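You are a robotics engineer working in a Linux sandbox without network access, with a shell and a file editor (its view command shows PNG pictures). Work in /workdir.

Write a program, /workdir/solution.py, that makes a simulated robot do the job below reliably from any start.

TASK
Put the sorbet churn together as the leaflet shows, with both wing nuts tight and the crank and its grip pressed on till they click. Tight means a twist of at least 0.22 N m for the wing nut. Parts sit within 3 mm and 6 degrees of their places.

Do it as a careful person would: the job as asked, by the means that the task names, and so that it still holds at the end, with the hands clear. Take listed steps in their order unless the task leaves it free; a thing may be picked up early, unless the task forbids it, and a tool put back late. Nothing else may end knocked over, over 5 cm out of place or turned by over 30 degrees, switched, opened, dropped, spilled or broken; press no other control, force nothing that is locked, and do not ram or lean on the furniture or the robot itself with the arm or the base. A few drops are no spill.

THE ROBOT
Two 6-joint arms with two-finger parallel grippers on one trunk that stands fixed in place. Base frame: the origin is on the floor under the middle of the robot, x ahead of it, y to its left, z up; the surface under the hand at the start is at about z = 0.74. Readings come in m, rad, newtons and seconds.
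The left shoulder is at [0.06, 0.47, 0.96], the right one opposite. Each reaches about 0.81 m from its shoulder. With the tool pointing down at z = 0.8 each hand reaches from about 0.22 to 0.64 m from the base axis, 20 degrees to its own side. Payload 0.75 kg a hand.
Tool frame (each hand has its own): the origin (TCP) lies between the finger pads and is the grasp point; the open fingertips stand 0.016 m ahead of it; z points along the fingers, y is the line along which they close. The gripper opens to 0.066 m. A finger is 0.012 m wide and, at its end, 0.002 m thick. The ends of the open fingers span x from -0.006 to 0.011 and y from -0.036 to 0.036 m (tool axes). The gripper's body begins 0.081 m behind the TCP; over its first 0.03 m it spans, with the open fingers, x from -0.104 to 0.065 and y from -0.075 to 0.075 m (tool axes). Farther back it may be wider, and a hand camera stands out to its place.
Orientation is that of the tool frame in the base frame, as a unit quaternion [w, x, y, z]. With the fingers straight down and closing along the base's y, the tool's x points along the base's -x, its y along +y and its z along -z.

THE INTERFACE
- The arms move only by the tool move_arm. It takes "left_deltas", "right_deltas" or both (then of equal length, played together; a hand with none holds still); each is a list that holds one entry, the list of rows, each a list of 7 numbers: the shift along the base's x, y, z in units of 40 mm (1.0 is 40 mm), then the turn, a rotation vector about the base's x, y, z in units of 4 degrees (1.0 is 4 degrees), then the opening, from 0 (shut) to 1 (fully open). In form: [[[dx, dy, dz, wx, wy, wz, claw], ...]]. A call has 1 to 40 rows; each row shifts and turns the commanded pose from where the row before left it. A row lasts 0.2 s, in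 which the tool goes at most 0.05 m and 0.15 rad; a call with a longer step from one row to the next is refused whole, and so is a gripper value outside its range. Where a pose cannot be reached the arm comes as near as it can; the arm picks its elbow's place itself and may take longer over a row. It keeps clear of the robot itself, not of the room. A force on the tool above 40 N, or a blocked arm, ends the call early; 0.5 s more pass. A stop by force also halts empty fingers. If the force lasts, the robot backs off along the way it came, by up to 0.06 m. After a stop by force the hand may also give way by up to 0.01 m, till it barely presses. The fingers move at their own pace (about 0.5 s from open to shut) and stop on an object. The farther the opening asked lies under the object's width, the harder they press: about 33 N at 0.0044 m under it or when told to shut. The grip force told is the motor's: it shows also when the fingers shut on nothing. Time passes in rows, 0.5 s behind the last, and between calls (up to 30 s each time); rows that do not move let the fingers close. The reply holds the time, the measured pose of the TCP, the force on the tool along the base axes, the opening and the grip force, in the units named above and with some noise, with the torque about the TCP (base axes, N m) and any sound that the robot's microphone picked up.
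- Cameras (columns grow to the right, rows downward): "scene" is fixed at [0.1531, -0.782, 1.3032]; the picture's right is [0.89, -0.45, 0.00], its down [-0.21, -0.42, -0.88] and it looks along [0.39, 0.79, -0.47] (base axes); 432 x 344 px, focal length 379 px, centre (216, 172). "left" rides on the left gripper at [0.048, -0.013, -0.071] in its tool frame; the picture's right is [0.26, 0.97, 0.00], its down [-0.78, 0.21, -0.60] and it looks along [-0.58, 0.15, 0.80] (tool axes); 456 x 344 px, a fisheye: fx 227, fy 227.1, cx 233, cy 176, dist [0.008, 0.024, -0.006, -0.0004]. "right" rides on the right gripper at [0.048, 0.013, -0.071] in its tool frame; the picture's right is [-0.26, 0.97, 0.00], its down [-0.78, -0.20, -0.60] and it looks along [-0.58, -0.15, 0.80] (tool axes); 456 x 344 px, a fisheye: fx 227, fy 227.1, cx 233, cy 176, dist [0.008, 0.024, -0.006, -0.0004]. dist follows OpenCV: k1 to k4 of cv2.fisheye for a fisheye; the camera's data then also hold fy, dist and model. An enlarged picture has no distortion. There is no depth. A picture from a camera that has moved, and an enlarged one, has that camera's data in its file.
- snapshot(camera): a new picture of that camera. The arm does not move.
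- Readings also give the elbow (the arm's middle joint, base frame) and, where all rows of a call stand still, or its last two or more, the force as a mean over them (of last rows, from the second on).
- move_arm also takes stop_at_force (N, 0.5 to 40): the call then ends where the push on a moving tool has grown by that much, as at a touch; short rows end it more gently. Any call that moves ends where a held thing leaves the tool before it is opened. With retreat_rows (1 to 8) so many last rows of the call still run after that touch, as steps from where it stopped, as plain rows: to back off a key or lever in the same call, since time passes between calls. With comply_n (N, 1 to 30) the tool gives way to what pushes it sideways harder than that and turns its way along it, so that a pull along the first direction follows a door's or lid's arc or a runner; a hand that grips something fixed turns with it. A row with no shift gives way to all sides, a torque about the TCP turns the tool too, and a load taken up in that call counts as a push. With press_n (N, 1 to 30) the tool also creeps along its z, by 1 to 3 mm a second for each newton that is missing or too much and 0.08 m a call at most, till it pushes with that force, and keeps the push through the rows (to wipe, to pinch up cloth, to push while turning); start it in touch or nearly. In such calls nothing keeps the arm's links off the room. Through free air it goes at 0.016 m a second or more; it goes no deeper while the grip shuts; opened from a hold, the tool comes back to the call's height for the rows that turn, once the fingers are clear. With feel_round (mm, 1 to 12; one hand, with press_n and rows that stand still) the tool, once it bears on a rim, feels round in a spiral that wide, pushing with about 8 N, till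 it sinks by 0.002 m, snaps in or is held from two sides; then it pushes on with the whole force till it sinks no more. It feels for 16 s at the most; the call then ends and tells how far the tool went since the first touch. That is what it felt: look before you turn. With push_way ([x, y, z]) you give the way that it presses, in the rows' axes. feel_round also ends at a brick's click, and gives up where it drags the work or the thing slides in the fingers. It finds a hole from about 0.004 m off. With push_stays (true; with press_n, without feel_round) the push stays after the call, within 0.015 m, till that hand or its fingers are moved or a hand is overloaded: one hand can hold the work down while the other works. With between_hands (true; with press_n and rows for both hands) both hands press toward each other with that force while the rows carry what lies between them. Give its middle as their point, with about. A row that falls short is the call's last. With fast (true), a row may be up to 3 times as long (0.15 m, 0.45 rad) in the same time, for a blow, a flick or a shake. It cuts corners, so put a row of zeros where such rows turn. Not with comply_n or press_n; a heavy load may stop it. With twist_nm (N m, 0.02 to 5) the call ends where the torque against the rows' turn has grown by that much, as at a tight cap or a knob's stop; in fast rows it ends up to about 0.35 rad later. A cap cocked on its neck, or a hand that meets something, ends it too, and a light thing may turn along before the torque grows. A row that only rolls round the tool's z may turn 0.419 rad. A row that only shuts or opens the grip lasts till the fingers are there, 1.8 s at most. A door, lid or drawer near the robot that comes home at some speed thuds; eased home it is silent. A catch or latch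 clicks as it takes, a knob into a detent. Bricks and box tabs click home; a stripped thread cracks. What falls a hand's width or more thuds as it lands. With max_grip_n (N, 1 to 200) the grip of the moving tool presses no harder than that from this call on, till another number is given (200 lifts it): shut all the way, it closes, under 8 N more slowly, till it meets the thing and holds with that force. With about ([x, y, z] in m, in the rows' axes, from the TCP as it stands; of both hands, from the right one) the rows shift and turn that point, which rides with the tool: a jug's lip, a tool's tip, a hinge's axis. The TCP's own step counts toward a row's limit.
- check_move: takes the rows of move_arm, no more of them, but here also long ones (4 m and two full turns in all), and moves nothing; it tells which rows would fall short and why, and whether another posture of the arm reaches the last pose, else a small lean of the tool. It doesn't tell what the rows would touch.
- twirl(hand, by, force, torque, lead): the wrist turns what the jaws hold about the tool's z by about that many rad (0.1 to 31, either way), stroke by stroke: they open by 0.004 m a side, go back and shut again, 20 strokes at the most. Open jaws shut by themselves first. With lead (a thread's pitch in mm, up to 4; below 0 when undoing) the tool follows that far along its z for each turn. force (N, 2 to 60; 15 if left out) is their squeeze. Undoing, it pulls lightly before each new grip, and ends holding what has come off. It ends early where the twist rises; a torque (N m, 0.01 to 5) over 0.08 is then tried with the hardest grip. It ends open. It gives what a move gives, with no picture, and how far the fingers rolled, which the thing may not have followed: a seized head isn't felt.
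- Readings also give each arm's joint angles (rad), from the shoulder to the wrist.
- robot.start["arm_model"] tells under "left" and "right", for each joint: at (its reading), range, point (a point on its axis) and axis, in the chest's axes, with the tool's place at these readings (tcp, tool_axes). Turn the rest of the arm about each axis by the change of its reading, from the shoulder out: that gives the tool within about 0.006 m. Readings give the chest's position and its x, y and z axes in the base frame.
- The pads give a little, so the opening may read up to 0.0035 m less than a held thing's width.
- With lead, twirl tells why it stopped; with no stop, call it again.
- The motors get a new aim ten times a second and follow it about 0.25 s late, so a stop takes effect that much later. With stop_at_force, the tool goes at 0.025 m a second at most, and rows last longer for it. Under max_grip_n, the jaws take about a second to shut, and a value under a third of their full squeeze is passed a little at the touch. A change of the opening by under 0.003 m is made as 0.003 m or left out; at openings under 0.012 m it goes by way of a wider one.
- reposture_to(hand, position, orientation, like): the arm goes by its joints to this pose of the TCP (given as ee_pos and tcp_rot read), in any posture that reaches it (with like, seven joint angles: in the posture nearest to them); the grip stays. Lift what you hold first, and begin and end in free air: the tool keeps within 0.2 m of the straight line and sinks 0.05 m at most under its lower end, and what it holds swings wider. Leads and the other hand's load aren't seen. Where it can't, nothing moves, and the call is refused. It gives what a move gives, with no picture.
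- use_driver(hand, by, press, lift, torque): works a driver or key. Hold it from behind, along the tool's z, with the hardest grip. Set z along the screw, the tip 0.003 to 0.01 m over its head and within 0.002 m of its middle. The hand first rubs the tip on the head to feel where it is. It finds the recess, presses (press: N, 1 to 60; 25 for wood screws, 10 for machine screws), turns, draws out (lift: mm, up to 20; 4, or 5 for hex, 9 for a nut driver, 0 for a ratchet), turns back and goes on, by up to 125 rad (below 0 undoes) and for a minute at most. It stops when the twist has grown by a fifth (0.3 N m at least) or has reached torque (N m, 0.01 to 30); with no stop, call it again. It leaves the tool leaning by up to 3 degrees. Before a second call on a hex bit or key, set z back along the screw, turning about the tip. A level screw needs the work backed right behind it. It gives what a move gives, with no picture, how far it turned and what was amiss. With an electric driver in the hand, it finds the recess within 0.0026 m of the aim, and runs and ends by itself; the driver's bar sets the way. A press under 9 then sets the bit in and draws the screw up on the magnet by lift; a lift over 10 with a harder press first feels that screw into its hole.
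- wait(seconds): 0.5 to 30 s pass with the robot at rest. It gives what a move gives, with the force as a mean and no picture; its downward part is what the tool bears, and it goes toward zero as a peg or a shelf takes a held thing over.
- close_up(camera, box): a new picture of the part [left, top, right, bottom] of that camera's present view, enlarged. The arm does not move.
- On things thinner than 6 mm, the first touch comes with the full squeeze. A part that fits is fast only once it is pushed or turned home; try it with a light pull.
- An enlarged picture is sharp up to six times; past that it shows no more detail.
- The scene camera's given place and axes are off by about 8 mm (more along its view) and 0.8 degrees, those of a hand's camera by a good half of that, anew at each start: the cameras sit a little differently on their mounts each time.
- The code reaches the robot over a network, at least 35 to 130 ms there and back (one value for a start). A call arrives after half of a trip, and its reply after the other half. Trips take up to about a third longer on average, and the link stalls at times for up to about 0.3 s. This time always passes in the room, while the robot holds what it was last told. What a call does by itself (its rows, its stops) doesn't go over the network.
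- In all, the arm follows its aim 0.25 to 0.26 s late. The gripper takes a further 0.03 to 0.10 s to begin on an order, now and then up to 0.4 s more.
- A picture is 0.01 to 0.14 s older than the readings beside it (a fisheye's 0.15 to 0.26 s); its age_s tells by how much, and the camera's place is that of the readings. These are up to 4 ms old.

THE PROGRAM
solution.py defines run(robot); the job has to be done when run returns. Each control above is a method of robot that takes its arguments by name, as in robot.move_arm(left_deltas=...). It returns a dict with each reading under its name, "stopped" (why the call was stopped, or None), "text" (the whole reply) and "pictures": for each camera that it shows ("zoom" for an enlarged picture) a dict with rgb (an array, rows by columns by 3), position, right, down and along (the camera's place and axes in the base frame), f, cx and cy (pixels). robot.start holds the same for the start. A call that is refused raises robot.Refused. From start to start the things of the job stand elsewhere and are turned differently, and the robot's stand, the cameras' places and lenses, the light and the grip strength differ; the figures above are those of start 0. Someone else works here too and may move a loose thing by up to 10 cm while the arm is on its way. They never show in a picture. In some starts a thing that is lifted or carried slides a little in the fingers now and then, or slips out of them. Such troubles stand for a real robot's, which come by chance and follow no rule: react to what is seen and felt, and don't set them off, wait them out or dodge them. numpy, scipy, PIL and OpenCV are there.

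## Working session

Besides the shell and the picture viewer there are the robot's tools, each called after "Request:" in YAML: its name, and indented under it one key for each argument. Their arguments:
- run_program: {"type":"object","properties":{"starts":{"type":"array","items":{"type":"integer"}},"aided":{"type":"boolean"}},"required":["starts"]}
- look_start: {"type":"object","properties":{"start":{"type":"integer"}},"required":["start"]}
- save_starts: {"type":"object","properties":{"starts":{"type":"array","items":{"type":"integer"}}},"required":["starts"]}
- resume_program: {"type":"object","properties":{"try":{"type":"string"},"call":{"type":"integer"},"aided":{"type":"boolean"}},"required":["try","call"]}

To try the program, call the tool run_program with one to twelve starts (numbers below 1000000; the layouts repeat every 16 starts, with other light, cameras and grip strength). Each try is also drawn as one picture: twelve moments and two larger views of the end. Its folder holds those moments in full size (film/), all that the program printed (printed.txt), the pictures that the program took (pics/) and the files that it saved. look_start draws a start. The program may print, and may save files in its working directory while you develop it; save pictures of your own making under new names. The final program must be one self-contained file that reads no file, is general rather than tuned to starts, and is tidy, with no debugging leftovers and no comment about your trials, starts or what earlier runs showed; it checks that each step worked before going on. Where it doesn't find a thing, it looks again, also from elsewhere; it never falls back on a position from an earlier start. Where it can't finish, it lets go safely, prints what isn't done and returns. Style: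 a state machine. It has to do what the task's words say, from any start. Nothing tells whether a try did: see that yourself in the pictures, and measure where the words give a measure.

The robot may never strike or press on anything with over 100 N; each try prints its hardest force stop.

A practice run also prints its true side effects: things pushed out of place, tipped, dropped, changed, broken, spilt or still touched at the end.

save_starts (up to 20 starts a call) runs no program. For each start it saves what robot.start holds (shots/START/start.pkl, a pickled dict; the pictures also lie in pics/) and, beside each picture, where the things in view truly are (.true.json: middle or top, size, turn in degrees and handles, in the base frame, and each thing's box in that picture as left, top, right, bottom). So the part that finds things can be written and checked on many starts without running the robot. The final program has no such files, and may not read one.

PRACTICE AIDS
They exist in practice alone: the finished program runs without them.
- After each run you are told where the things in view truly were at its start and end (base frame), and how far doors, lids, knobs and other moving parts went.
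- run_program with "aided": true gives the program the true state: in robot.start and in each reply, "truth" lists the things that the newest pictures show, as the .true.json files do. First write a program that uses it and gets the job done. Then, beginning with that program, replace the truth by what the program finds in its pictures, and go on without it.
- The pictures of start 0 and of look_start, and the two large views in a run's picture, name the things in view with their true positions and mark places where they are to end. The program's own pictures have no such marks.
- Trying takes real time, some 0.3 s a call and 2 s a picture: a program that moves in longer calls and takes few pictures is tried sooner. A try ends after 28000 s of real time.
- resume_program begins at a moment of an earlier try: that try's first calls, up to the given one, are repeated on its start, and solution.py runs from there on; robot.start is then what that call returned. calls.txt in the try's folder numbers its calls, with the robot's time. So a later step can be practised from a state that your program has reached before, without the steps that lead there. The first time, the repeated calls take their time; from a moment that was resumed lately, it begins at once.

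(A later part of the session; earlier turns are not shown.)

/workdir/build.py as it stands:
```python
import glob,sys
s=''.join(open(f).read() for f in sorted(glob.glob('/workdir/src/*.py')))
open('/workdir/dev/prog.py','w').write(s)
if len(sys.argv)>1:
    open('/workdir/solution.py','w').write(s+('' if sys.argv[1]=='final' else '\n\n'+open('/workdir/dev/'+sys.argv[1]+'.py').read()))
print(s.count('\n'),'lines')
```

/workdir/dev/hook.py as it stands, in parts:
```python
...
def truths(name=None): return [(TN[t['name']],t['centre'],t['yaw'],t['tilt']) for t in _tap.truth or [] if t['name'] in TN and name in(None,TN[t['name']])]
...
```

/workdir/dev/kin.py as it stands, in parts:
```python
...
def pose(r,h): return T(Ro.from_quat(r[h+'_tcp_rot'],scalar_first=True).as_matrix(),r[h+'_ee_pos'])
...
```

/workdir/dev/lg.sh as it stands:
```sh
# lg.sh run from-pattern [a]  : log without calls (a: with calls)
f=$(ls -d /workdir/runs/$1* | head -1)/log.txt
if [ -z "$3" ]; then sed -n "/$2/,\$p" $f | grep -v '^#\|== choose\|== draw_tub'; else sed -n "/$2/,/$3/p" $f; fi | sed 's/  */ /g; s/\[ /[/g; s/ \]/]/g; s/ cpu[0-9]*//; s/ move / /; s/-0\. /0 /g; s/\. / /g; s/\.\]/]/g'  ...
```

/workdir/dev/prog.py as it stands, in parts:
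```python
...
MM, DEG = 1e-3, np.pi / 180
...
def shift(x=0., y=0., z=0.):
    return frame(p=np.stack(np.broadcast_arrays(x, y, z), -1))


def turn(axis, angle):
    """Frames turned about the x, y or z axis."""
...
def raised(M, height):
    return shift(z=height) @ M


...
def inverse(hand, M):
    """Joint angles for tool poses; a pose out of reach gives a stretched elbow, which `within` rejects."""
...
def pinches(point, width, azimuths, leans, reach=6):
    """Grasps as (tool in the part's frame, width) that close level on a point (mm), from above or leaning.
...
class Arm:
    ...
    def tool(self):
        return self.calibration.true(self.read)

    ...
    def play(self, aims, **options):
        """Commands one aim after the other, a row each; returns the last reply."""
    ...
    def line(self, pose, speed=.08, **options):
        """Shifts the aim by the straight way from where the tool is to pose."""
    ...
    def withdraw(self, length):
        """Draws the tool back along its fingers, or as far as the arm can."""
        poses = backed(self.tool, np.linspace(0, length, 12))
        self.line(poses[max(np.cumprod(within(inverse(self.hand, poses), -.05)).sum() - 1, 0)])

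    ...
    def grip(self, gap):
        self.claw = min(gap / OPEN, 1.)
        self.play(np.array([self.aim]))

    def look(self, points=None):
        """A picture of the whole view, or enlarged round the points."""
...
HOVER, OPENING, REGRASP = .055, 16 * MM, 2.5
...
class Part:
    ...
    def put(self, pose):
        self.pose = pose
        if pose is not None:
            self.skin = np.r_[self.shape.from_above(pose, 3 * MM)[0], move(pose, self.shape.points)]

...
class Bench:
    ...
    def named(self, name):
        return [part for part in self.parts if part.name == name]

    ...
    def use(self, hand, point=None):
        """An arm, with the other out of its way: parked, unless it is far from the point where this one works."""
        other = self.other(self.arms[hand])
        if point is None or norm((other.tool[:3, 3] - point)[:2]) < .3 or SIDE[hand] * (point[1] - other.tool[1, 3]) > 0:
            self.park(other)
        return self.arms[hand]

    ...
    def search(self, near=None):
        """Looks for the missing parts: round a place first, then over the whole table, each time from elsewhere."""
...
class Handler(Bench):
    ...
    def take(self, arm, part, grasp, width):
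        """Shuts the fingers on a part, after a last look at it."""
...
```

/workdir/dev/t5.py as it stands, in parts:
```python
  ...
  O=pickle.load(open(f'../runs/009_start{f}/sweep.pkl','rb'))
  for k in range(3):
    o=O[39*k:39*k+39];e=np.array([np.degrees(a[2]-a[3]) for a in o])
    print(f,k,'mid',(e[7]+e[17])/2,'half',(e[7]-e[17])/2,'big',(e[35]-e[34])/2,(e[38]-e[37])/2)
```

```bash
cd /workdir; python3 mont.py v/a.png 2 1 runs/019_start2/fits/026_dasher.jpg runs/019_start2/fits/027_dasher.jpg runs/019_start2/fits/030_dasher.jpg; cat mont.py
```

```text
import sys
from PIL import Image, ImageDraw
def mont(files,out,cols=3,scale=1.0,labels=True):
    ims=[Image.open(f).convert('RGB') if isinstance(f,str) else Image.fromarray(f) for f in files]
    ims=[i.resize((int(i.width*scale),int(i.height*scale)),Image.LANCZOS) for i in ims]
    w=max(i.width for i in ims);h=max(i.height for i in ims)
    rows=(len(ims)+cols-1)//cols
    M=Image.new('RGB',(w*cols,h*rows))
    d=ImageDraw.Draw(M)
    for k,i in enumerate(ims):
        M.paste(i,((k%cols)*w,(k//cols)*h))
        if labels and isinstance(files[k],str): d.text(((k%cols)*w+2,(k//cols)*h+2),files[k][-34:],fill=(255,0,255))
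    M.save(out)
if __name__=='__main__':
    mont(sys.argv[4:],sys.argv[1],int(sys.argv[2]),float(sys.argv[3]))
```

View /workdir/v/a.png

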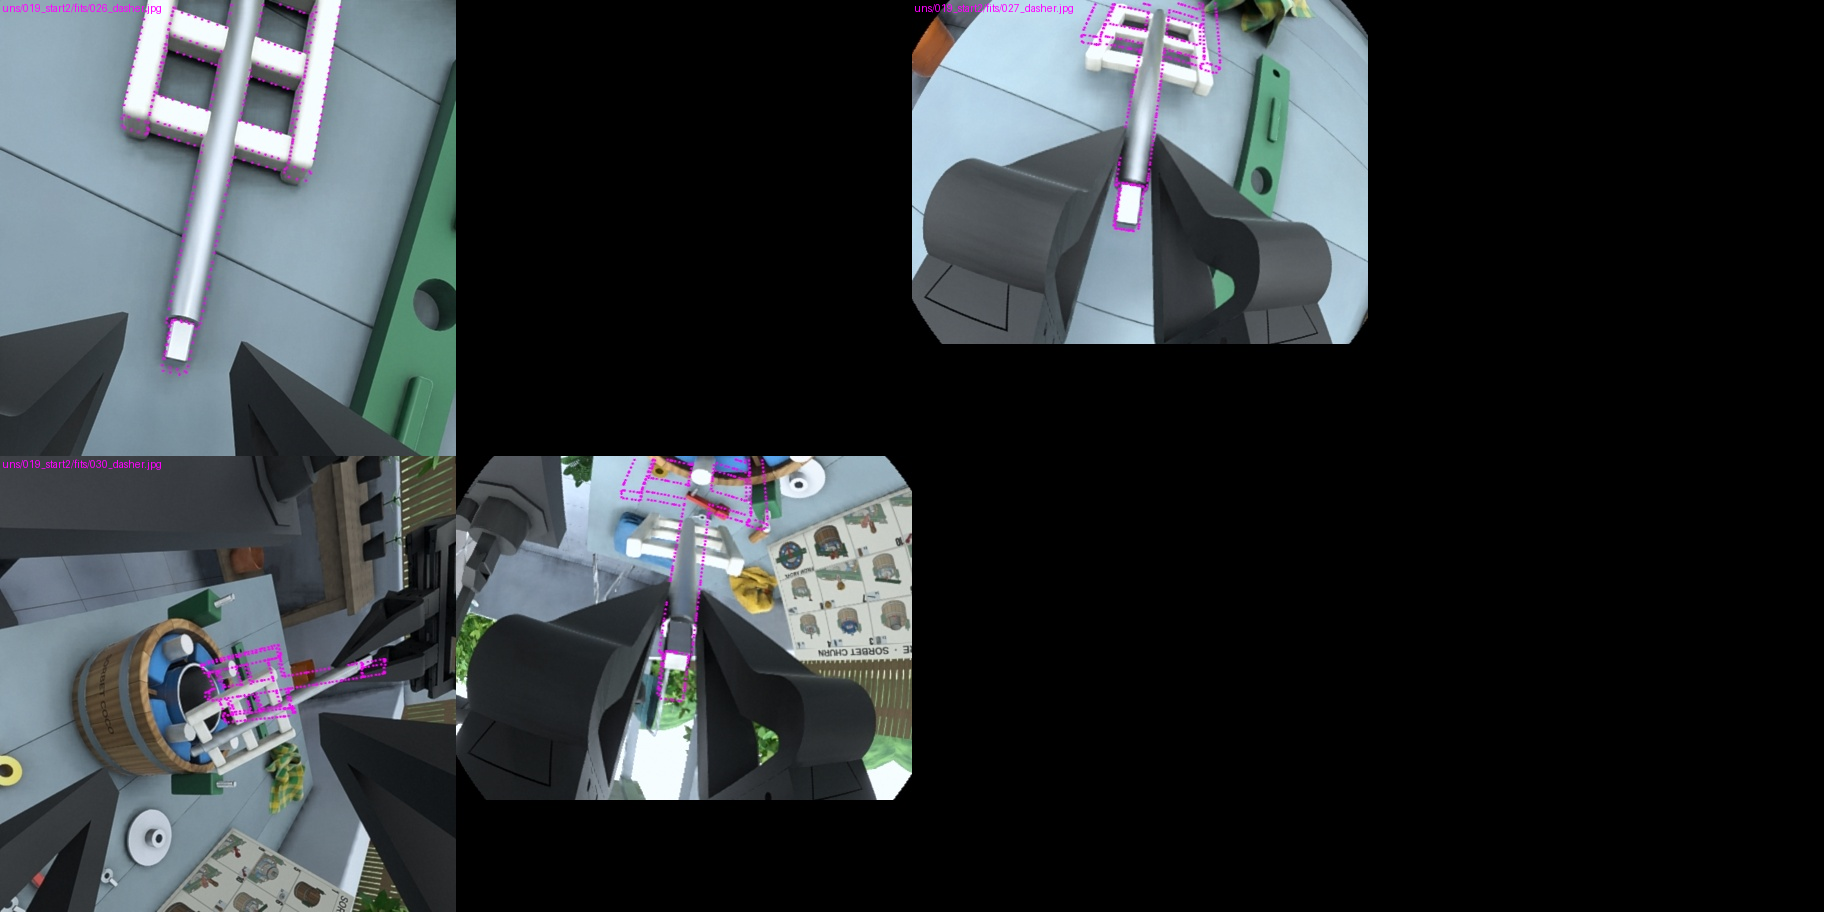

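```bash
cd /workdir; cat > dev/cfg.py <<'EOF'
def stop(job): return True
def prep(job):
    b=job.churn;part=b.named('dasher')[0];arm=b.use('left')
    g=pinches((0,0,168),13,(90,270),(-90,90),13.5)
    g=[x for x,w in g if (part.pose@x)[2,2]<-.9]
    g=min(g,key=lambda x:abs(inverse('left',part.pose@x)[5]))
    b.take(arm,part,g,.013)
    def show(tag):
        arm.at_rest=False;p=arm.look();cv2.imwrite(f'h_{tag}.jpg',p.rgb[...,::-1]);print(tag,truths('dasher'),arm.tool[:3,3]/MM,arm.gap,_tap.r['left_gripper_force'],arm.force)
    arm.line(raised(arm.tool,.2));show('full')
    for f in (20,12,8,5,3):
        arm.play(np.array([arm.aim]*8),max_grip_n=f);show(f)
    arm.play(np.array([arm.aim]*8),max_grip_n=200);show('again')
    arm.play(np.array([arm.aim]*8),max_grip_n=5)
    T=arm.tool@shift(z=.0135)
    for a in (20,40,0,-20):
        arm.line(T@turn('y',a*DEG)@shift(z=-.0135));show(f'lean{a}')
EOF
python3 build.py e2; echo "019_start2 433" > resume.txt
```

```text
1753 lines
```

Request:
resume_program:
  try: "019_start2"
  call: 433
  aided: true

```text
start 2: the program ran to its end; ended at 554 s after 8 calls; force stops 0; side effects: none; picture: runs/020_start2/film.png
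truly, at the start (base frame, m): churn tub middle [0.518, 0.066, 0.839], turned -89.0 degrees; churn can middle [0.293, -0.095, 0.804], turned -162.0 degrees; cold pack middle [0.462, -0.13, 0.814], turned 93.0 degrees; cold pack middle [0.297, 0.035, 0.814], turned -94.0 degrees; cold pack middle [0.299, -0.192, 0.814], turned -5.0 degrees; cold pack middle [0.325, 0.171, 0.814], turned 135.0 degrees; dasher middle [0.511, 0.398, 0.747], turned -78.0 degrees; can lid middle [0.563, -0.179, 0.755], turned -173.0 degrees; churn bridge middle [0.482, 0.287, 0.749], turned -177.0 degrees; brass bush middle [0.361, -0.305, 0.751], turned -2.0 degrees; wing nut middle [0.487, -0.384, 0.751], turned -166.0 degrees; wing nut middle [0.551, -0.277, 0.751], turned 4.0 degrees; crank middle [0.477, -0.333, 0.751], turned 179.0 degrees; crank grip middle [0.618, -0.351, 0.754], turned -83.0 degrees
truly, at the end (base frame, m): churn tub middle [0.377, -0.098, 0.839], turned -32.0 degrees; churn can middle [0.378, -0.098, 0.822], turned -163.0 degrees; cold pack middle [0.44, -0.084, 0.832], turned 104.0 degrees; cold pack middle [0.317, -0.112, 0.832], turned -77.0 degrees; cold pack middle [0.394, -0.157, 0.832], turned 14.0 degrees; cold pack middle [0.364, -0.036, 0.832], turned -169.0 degrees; dasher middle [0.488, 0.487, 0.747], turned -87.0 degrees; can lid middle [0.563, -0.179, 0.755], turned -173.0 degrees; churn bridge middle [0.482, 0.287, 0.749], turned -177.0 degrees; brass bush middle [0.361, -0.305, 0.751], turned -2.0 degrees; wing nut middle [0.487, -0.384, 0.751], turned -166.0 degrees; wing nut middle [0.551, -0.277, 0.751], turned 4.0 degrees; crank middle [0.477, -0.333, 0.751], turned 179.0 degrees; crank grip middle [0.618, -0.351, 0.754], turned -83.0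 degrees; green napkin middle [0.735, 0.364, 0.761], its own corners [[0.698, 0.375, 0.741], [0.634, 0.303, 0.741], [0.805, 0.214, 0.741], [0.809, 0.458, 0.741]], 33% lying open
CRASH pick Trouble('the fingers did not get the dasher') [('run', 1763), ('prep', 7), ('take', 1356)]
```

```bash
cd /workdir; sh dev/lg.sh 020_start2 '#' 'Traceback' | cut -c1-150; ls runs/020_start2/fits | tail -8; python3 mont.py v/a.png 2 1 runs/020_start2/fits/001_dasher.jpg
```

```text
#434 t544 r n14 d[-145.9 -302.5 50.2] p[199.8 -675.7 1143.9] F[1.3, 0.1, -5.7] gap66.0 
#435 t548 l n14 d[86.2 388.1 -138.2] p[434.9 384.9 824] F[12.1, -2.6, -4.5] gap29.0 
 fit1 #437 dasher q0.47 n338 d[1.9 -0.5 0.3 0.5 -1 -0.2] sd[0.4 0.3 0.4 0.4 0.3 0.1] at[607.3 419.7 747.9] y101.8
#438 t551 l n5 d[8.6 -0.9 -46] p[441.7 383.5 783.8] F[-7.8, 1.6, 4.8] gap29.0 
 miss[0.5 1.5 0.9 0.2 -0.3 -0.2] want[-0.9 6.1 -0.5] got[-0.8 6.4 -0.7] lead[-0.2 -0.7 0.4]>[-0.2 0.7 -0.4]
#439 t552 l n2 d[-4.6 3.6 -18.7] p[442.2 384.4 768] F[2.1, -1.0, 4.6] gap29.0 
 miss[0.4 0.9 -0.3 0.2 0.2 0.1] want[-0.1 2.2 0.3] got[0 2.1 0.5] lead[-0.2 0.7 -0.4]>[-0.2 0.7 0.4]
#440 t553 l n1 d[5.9 -0.1 -5.8] p[442.3 385.9 760] F[-7.4, 2.2, 5.0] gap29.0 
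 miss[0.4 -0.5 -0.3 -0.1 0 -0.1] want[-0.1 1.4 -0.3] got[-0.1 1.3 -0.2] lead[-0.2 0.7 0.4]>[-0.2 0.7 -0.4]
#441 t554 l n1 d[0 0 0] p[443.6 386.3 759.7] F[-8.3, 2.3, 3.3] gap0.0 
Traceback (most recent call last):
001.pkl
001_dasher.jpg
```

View /workdir/runs/020_start2/film.png

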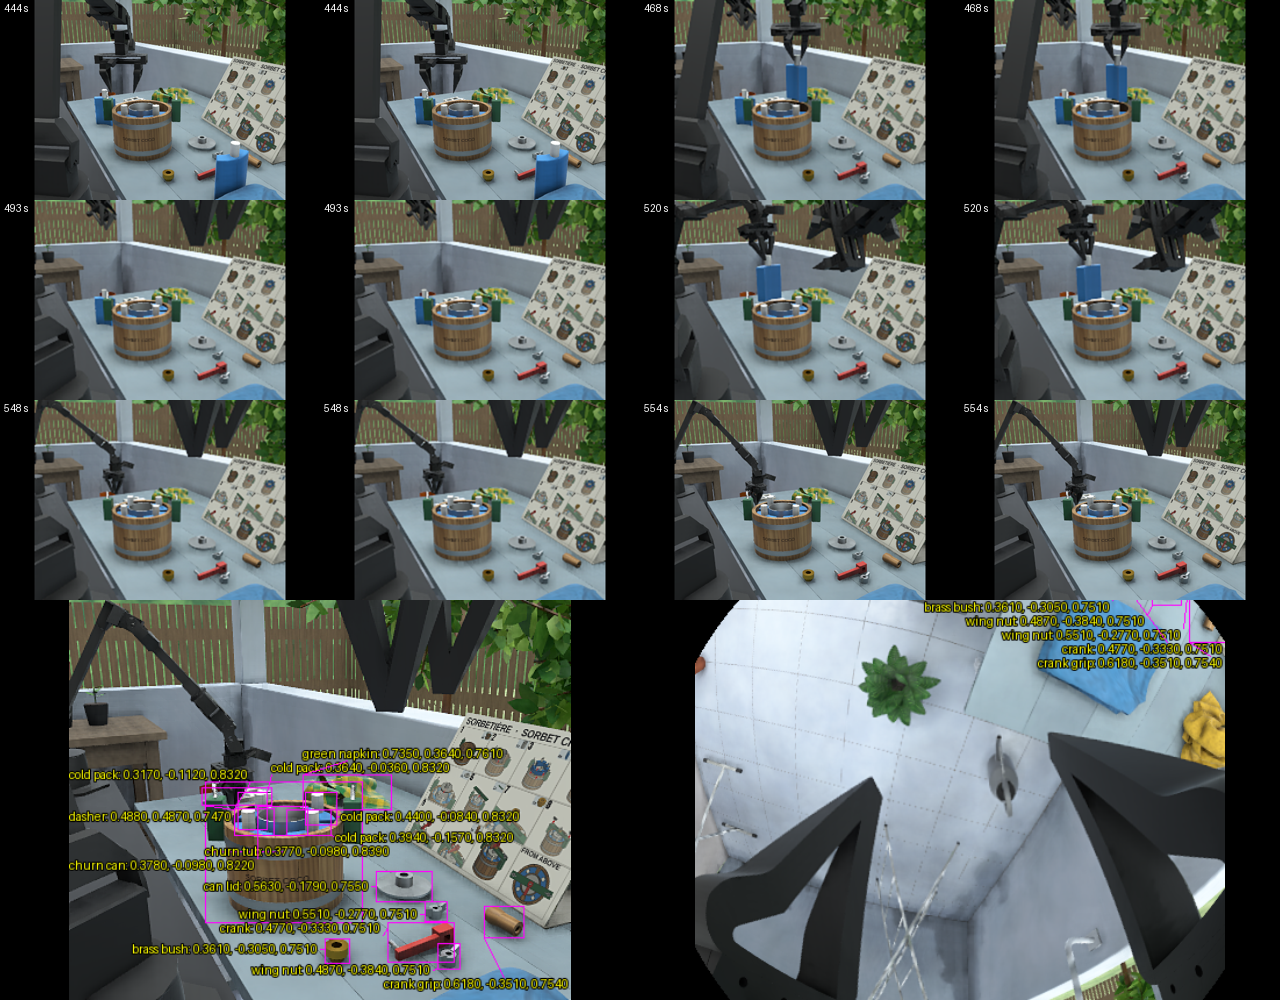

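```bash
cd /workdir; python3 - <<'EOF'
s=open('dev/cfg.py').read()
s=s.replace('''    g=pinches((0,0,168),13,(90,270),(-90,90),13.5)
    g=[x for x,w in g if (part.pose@x)[2,2]<-.9]
    g=min(g,key=lambda x:abs(inverse('left',part.pose@x)[5]))
    b.take(arm,part,g,.013)
''','''    for k in range(3):
        g=pinches((0,0,168),13,(90,270),(-90,90),13.5)
        g=[x for x,w in g if (part.pose@x)[2,2]<-.9]
        g=min(g,key=lambda x:abs(inverse('left',part.pose@x)[5]))
        try: b.take(arm,part,g,.013);break
        except Trouble as t:
            print(t);arm.grip(.03);arm.withdraw(HOVER);near=part.middle;part.put(None);b.search(near)
''')
open('dev/cfg.py','w').write(s)
EOF
```

```text
(no output)
```

Request:
resume_program:
  try: "019_start2"
  call: 433
  aided: true

```text
start 2: the program ran to its end; ended at 619 s after 60 calls; force stops 0; side effects: churn dasher is still touched; picture: runs/021_start2/film.png
truly, at the start (base frame, m): churn tub middle [0.518, 0.066, 0.839], turned -89.0 degrees; churn can middle [0.293, -0.095, 0.804], turned -162.0 degrees; cold pack middle [0.462, -0.13, 0.814], turned 93.0 degrees; cold pack middle [0.297, 0.035, 0.814], turned -94.0 degrees; cold pack middle [0.299, -0.192, 0.814], turned -5.0 degrees; cold pack middle [0.325, 0.171, 0.814], turned 135.0 degrees; dasher middle [0.511, 0.398, 0.747], turned -78.0 degrees; can lid middle [0.563, -0.179, 0.755], turned -173.0 degrees; churn bridge middle [0.482, 0.287, 0.749], turned -177.0 degrees; brass bush middle [0.361, -0.305, 0.751], turned -2.0 degrees; wing nut middle [0.487, -0.384, 0.751], turned -166.0 degrees; wing nut middle [0.551, -0.277, 0.751], turned 4.0 degrees; crank middle [0.477, -0.333, 0.751], turned 179.0 degrees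; crank grip middle [0.618, -0.351, 0.754], turned -83.0 degrees
truly, at the end (base frame, m): churn tub middle [0.377, -0.098, 0.839], turned -32.0 degrees; churn can middle [0.378, -0.098, 0.822], turned -163.0 degrees; cold pack middle [0.44, -0.084, 0.832], turned 104.0 degrees; cold pack middle [0.317, -0.112, 0.832], turned -77.0 degrees; cold pack middle [0.394, -0.157, 0.832], turned 14.0 degrees; cold pack middle [0.364, -0.036, 0.832], turned -169.0 degrees; dasher middle [0.443, 0.487, 0.876], turned -76.0 degrees; can lid middle [0.563, -0.179, 0.755], turned -173.0 degrees; churn bridge middle [0.482, 0.287, 0.749], turned -177.0 degrees; brass bush middle [0.361, -0.305, 0.751], turned -2.0 degrees; wing nut middle [0.487, -0.384, 0.751], turned -166.0 degrees; wing nut middle [0.551, -0.277, 0.751], turned 4.0 degrees; crank middle [0.477, -0.333, 0.751], turned 179.0 degrees; crank grip middle [0.618, -0.351, 0.754], turned -83.0 degrees; green napkin middle [0.735, 0.364, 0.761], its own corners [[0.698, 0.375, 0.741], [0.634, 0.303, 0.741], [0.805, 0.214, 0.741], [0.809, 0.458, 0.741]], 33% lying open
the fingers did not get the dasher
full [('dasher', [0.489, 0.488, 0.944], -87.0, 89)] [420.8 485.9 956.6] 0.013 31.1 [ 3.3  1.  -6.8]
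20 [('dasher', [0.487, 0.488, 0.93], -85.0, 77)] [421.4 485.7 957.7] 0.0132 19.2 [ 3.6 -0.4 -7.2]
12 [('dasher', [0.469, 0.487, 0.896], -79.0, 46)] [421.9 485.8 958.7] 0.0132 13.1 [ 4.8 -0.5 -5. ]
8 [('dasher', [0.461, 0.487, 0.889], -77.0, 37)] [421.8 485.8 959.3] 0.0135 9.5 [ 1.7 -0.3 -5.6]
5 [('dasher', [0.429, 0.486, 0.875], -76.0, 10)] [422.1 486.  959.9] 0.0135 6.3 [ 2.7  0.1 -5. ]
3 [('dasher', [0.429, 0.486, 0.875], -76.0, 10)] [422.2 486.1 960.4] 0.0135 3.4 [ 4.6  0.2 -4. ]
again [('dasher', [0.429, 0.486, 0.875], -76.0, 10)] [422.2 486.1 960.7] 0.013 31.1 [ 5.7  1.1 -2.9]
lean20 [('dasher', [0.404, 0.484, 0.873], -76.0, 11)] [427.1 486.9 954.9] 0.0135 6.1 [-11.3  -1.2  -2.8]
lean40 [('dasher', [0.392, 0.482, 0.883], -76.0, 22)] [432.6 485.7 957.7] 0.0135 6.2 [-9.4 -1.  -1.6]
lean0 [('dasher', [0.438, 0.486, 0.88], -76.0, 18)] [419.8 486.1 963. ] 0.0135 7.1 [11.9 -0.3 -0.8]
lean-20 [('dasher', [0.443, 0.487, 0.876], -76.0, 21)] [416.8 485.8 959.5] 0.0135 6.3 [10.6  0.3 -0.4]
```

```bash
cd /workdir; sh dev/lg.sh 019_start2 '== insert #356' '== choose' | sed 's/ want.*//; s/ sd\[[^]]*\]//' | cut -c1-130; sh dev/lg.sh 019_start2 '== insert #[34][09]' '== choose' | sed 's/ want.*//; s/ sd\[[^]]*\]//' | cut -c1-130 | tail -32
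```

```text
== insert #356
#357 t463 r n27 d[-12.7 360.9 111.4] p[441.9 -82.8 1053.8] F[-13.7, -12.2, -10.2] gap20.3 
 fit3 #359 tub q0.61 n118 d[0 -1.9 1 0 0.1 0.1] at[376.9 -98.6 740.7] y148.7
 fit4 #360 tub q0.54 n370 d[-3.4 3.6 -3.4 0.4 0.8 0.1] at[373.5 -93.1 736.4] y148.7
 fit5 #360 pack q0.49 n506 d[-0.4 2.1 -0.7 0.4 0.1 0.2] at[441.2 -75.2 902.2] y14.4
#361 t466 r n1 d[-4.6 -8.2 7] p[442.7 -88.7 1048.5] F[18.2, 15.9, 4.3] gap20.3 
 miss[-2.3 1.9 0.5 0.1 -0.2 0]
#362 t467 r n1 d[-2.3 1.9 0.5] p[440 -86.8 1048.8] F[18.0, 15.8, 4.2] gap20.3 
 miss[0.4 0 0.2 0.2 -0.1 -0.2]
 fit6 #364 tub q0.60 n129 d[-0.1 -2.3 1.4 -0.1 0.1 0.2] at[376.8 -99 741.1] y148.8
 fit7 #365 tub q0.53 n257 d[-3.4 3.7 -3.4 0.4 0.8 0.1] at[373.5 -93.1 736.4] y148.7
 fit8 #365 pack q0.46 n501 d[-0.2 0 -0.3 0 0 0.2] at[441.9 -81.1 897.4] y14.0
#366 t469 r n1 d[0.6 0 -4.6] p[440.2 -87 1043.7] F[18.1, 15.7, 4.1] gap20.3 
 miss[0.3 0.1 0.6 0 0 0.1]
#367 t470 r n2 d[0.7 0.2 -19.6] p[440.6 -87.1 1025.4] F[16.2, 15.3, 1.3] gap20.3 
 miss[0 0.2 -1.1 0.1 0 0.3]
#368 t471 r n2 d[1.9 -0.5 -26.7] p[439.1 -87.7 1002.5] F[13.6, 11.9, 1.2] gap20.3 
 miss[1.7 0.8 2.8 0 -0.1 0.2]
#369 t473 r n5 d[1.8 0.4 -44.2] p[439.8 -88.1 972.7] F[1.3, 1.5, 2.1] gap20.3 
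 miss[1.2 1.1 -8.4 -0.2 0.8 -0.3]
#370 t474 r n1 d[2.6 2.4 -0.8] p[440.1 -87.3 965.2] F[-12.6, -11.0, -5.9] gap20.3 
 miss[1 0.3 2.6 -0.1 -0.2 -0.1]
#371 t475 r n5 d[-1.6 -0.6 -40] p[441.8 -87.1 931.3] F[0.9, 1.9, 3.6] gap20.3 
 miss[-0.3 0 -1.9 -0.2 0.2 -0.3]
#372 t476 r n1 d[-0.9 0.2 -13.9] p[441.6 -87.4 916.4] F[1.8, 1.4, 2.3] gap20.3 
 miss[0 0.3 1.1 -0.1 0 0.1]
#373 t477 r n1 d[0 0.2 -3] p[442 -88.3 913.7] F[1.2, 0.4, 1.8] gap20.3 
 miss[-0.4 1.2 -0.3 0.2 0 0]
#374 t478 r n1 d[-0.8 1.9 0] p[441.5 -87 911.3] F[1.3, 0.3, 2.1] gap20.3 
 miss[0.1 -0.1 2.2 0.1 -0.2 0.1]
#375 t479 r n1 d[0.8 -0.4 10.8] p[441.4 -87.5 911] F[6.0, 5.6, -6.2] gap20.3 
 miss[0.2 0.4 2.4 0.4 -0.1 0.2]
#376 t480 r n1 d[2.7 0.3 7.6] p[440.1 -86.2 911.5] F[5.8, 6.0, -8.9] gap20.3 
 miss[1.6 -0.9 2 -0.1 -0.4 -0.5]
#377 t480 r n1 d[2.8 -0.2 3.7] p[442.3 -87.1 914.5] F[5.7, 5.2, -9.5] gap20.3 
 miss[-0.7 0 -1 -0.3 0.1 0.1]
#378 t481 r n1 d[-2.2 1.3 -4.7] p[442 -86.6 915.6] F[-3.4, -2.4, -8.6] gap20.3 
 miss[-0.4 -0.5 -2.2 0.1 0.4 0.2]
#379 t482 r n1 d[-1 -4.7 -23.9] p[442.9 -87 908.2] F[1.3, 1.7, 3.2] gap20.3 
 miss[-1.2 -0.1 -2.7 -0.3 0.1 -0.1]
== let_go #379
#380 t483 r n1 d[0 0 0] p[443.4 -87.5 907.9] F[-1.5, -0.8, 1.6] gap36.2 
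#381 t485 r n6 d[-9.5 -15.5 68.5] p[433.1 -104.1 959.5] F[0.3, 2.9, -7.6] gap36.2 
 miss[-0.7 0.6 -0.3 0.2 -0.2 0.1]
#382 t486 r n1 d[0 0 0] p[433.6 -104.4 960.5] F[1.4, 1.4, -7.2] gap66.0 
 fit9 #384 tub q0.54 n341 d[-0.6 -1 0.5 0.1 0.2 0.2] at[376.2 -97.7 740.3] y148.8
 fit10 #385 tub q0.54 n309 d[-3.7 3.4 -3.7 0.4 0.9 0.1] at[373.2 -93.3 736] y148.7
 fit11 #385 pack q0.52 n258 d[0.3 -1.8 0.9 -0.2 0.5 0.3] at[444.8 -81.6 757.6] y14.0
== choose #385
 fit22 #416 pack q0.44 n653 d[-0.3 0.7 -0.6 0.2 0 -0.1] at[360.3 -30 890.6] y103.6
#417 t526 l n1 d[3.6 0.7 6.2] p[358.8 -25.6 1045.9] F[-12.0, 16.8, -9.8] gap20.3 
 miss[-0.1 -0.1 0.1 0.2 -0.1 0]
#418 t527 l n2 d[-3.4 1.5 -5.9] p[358.8 -26 1025.7] F[15.5, -23.8, 2.5] gap20.3 
 miss[0 0.3 0.2 -0.5 -0.2 -0.1]
#419 t528 l n2 d[2.3 1.5 -18.7] p[359.2 -25.6 1007.6] F[14.1, -22.4, 1.6] gap20.3 
 miss[-0.3 0 -0.7 0.1 0 0.1]
#420 t529 l n5 d[-1.7 -1.6 -60.1] p[357.6 -23 963.4] F[3.5, -5.3, 2.6] gap20.3 
 miss[1.7 -2.5 2.5 0 0 -0.1]
#421 t531 l n5 d[1.6 -1.9 -32.5] p[358.5 -24.8 935.1] F[0.5, -0.8, 3.0] gap20.3 
 miss[1.1 -0.6 -4.1 0.3 0.1 0.4]
#422 t532 l n1 d[3.2 -2.8 0.3] p[360.9 -26 931.4] F[-8.9, 15.3, -5.7] gap20.3 
 miss[-1.3 0.6 -0.5 0.1 0.3 -0.3]
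#423 t533 l n1 d[-2.4 3.4 -16.8] p[358.4 -23.5 915.9] F[-6.7, 9.9, -2.9] gap20.3 
 miss[1.3 -1.9 3 -0.1 -0.2 -0.1]
#424 t534 l n1 d[3.5 -4.6 3.6] p[361 -27 916.6] F[-7.6, 12.8, -3.6] gap20.3 
 miss[-1.3 1.6 -1.6 0.1 0.1 -0.1]
#425 t534 l n1 d[-2 2.7 4.3] p[360.4 -26.5 913.5] F[7.7, -12.5, -1.0] gap20.3 
 miss[-0.6 1.1 1.5 0.1 0 -0]
#426 t535 l n1 d[-1.1 1.9 6.3] p[359.7 -25.6 913.7] F[10.9, -17.7, -6.7] gap20.3 
 miss[0 0.2 1.3 0 -0.2 0.1]
#427 t536 l n1 d[0.4 0.2 -18] p[358.8 -26.7 913] F[7.0, -11.1, 4.1] gap20.3 
 miss[1 1.4 -6.1 0.5 0.4 0.1]
== let_go #427
#428 t537 l n1 d[0 0 0] p[359.8 -25.8 912.8] F[2.7, -5.3, 1.6] gap36.2 
#429 t539 l n6 d[-7.4 21.8 49.6] p[354.1 -6 953] F[8.9, -15.8, -1.0] gap36.2 
 miss[-3.5 -1.2 10.7 -0.6 -0.5 -0.5]
#430 t540 l n1 d[0 0 0] p[354.3 -4.7 952.8] F[6.9, -10.5, -2.1] gap66.0 
 fit23 #431 tub q0.56 n319 d[0 -5.4 0.6 0.1 0 0] at[376.8 -102.1 740.4] y148.6
 fit24 #433 tub q0.49 n325 d[-1.2 0.9 0.8 0.2 0.4 0.3] at[375.6 -95.9 740.5] y148.9
 fit25 #433 pack q0.52 n212 d[0.1 1.4 -2.3 0.3 -0.2 0.4] at[361 -32 757.3] y104.0
== choose #433
```

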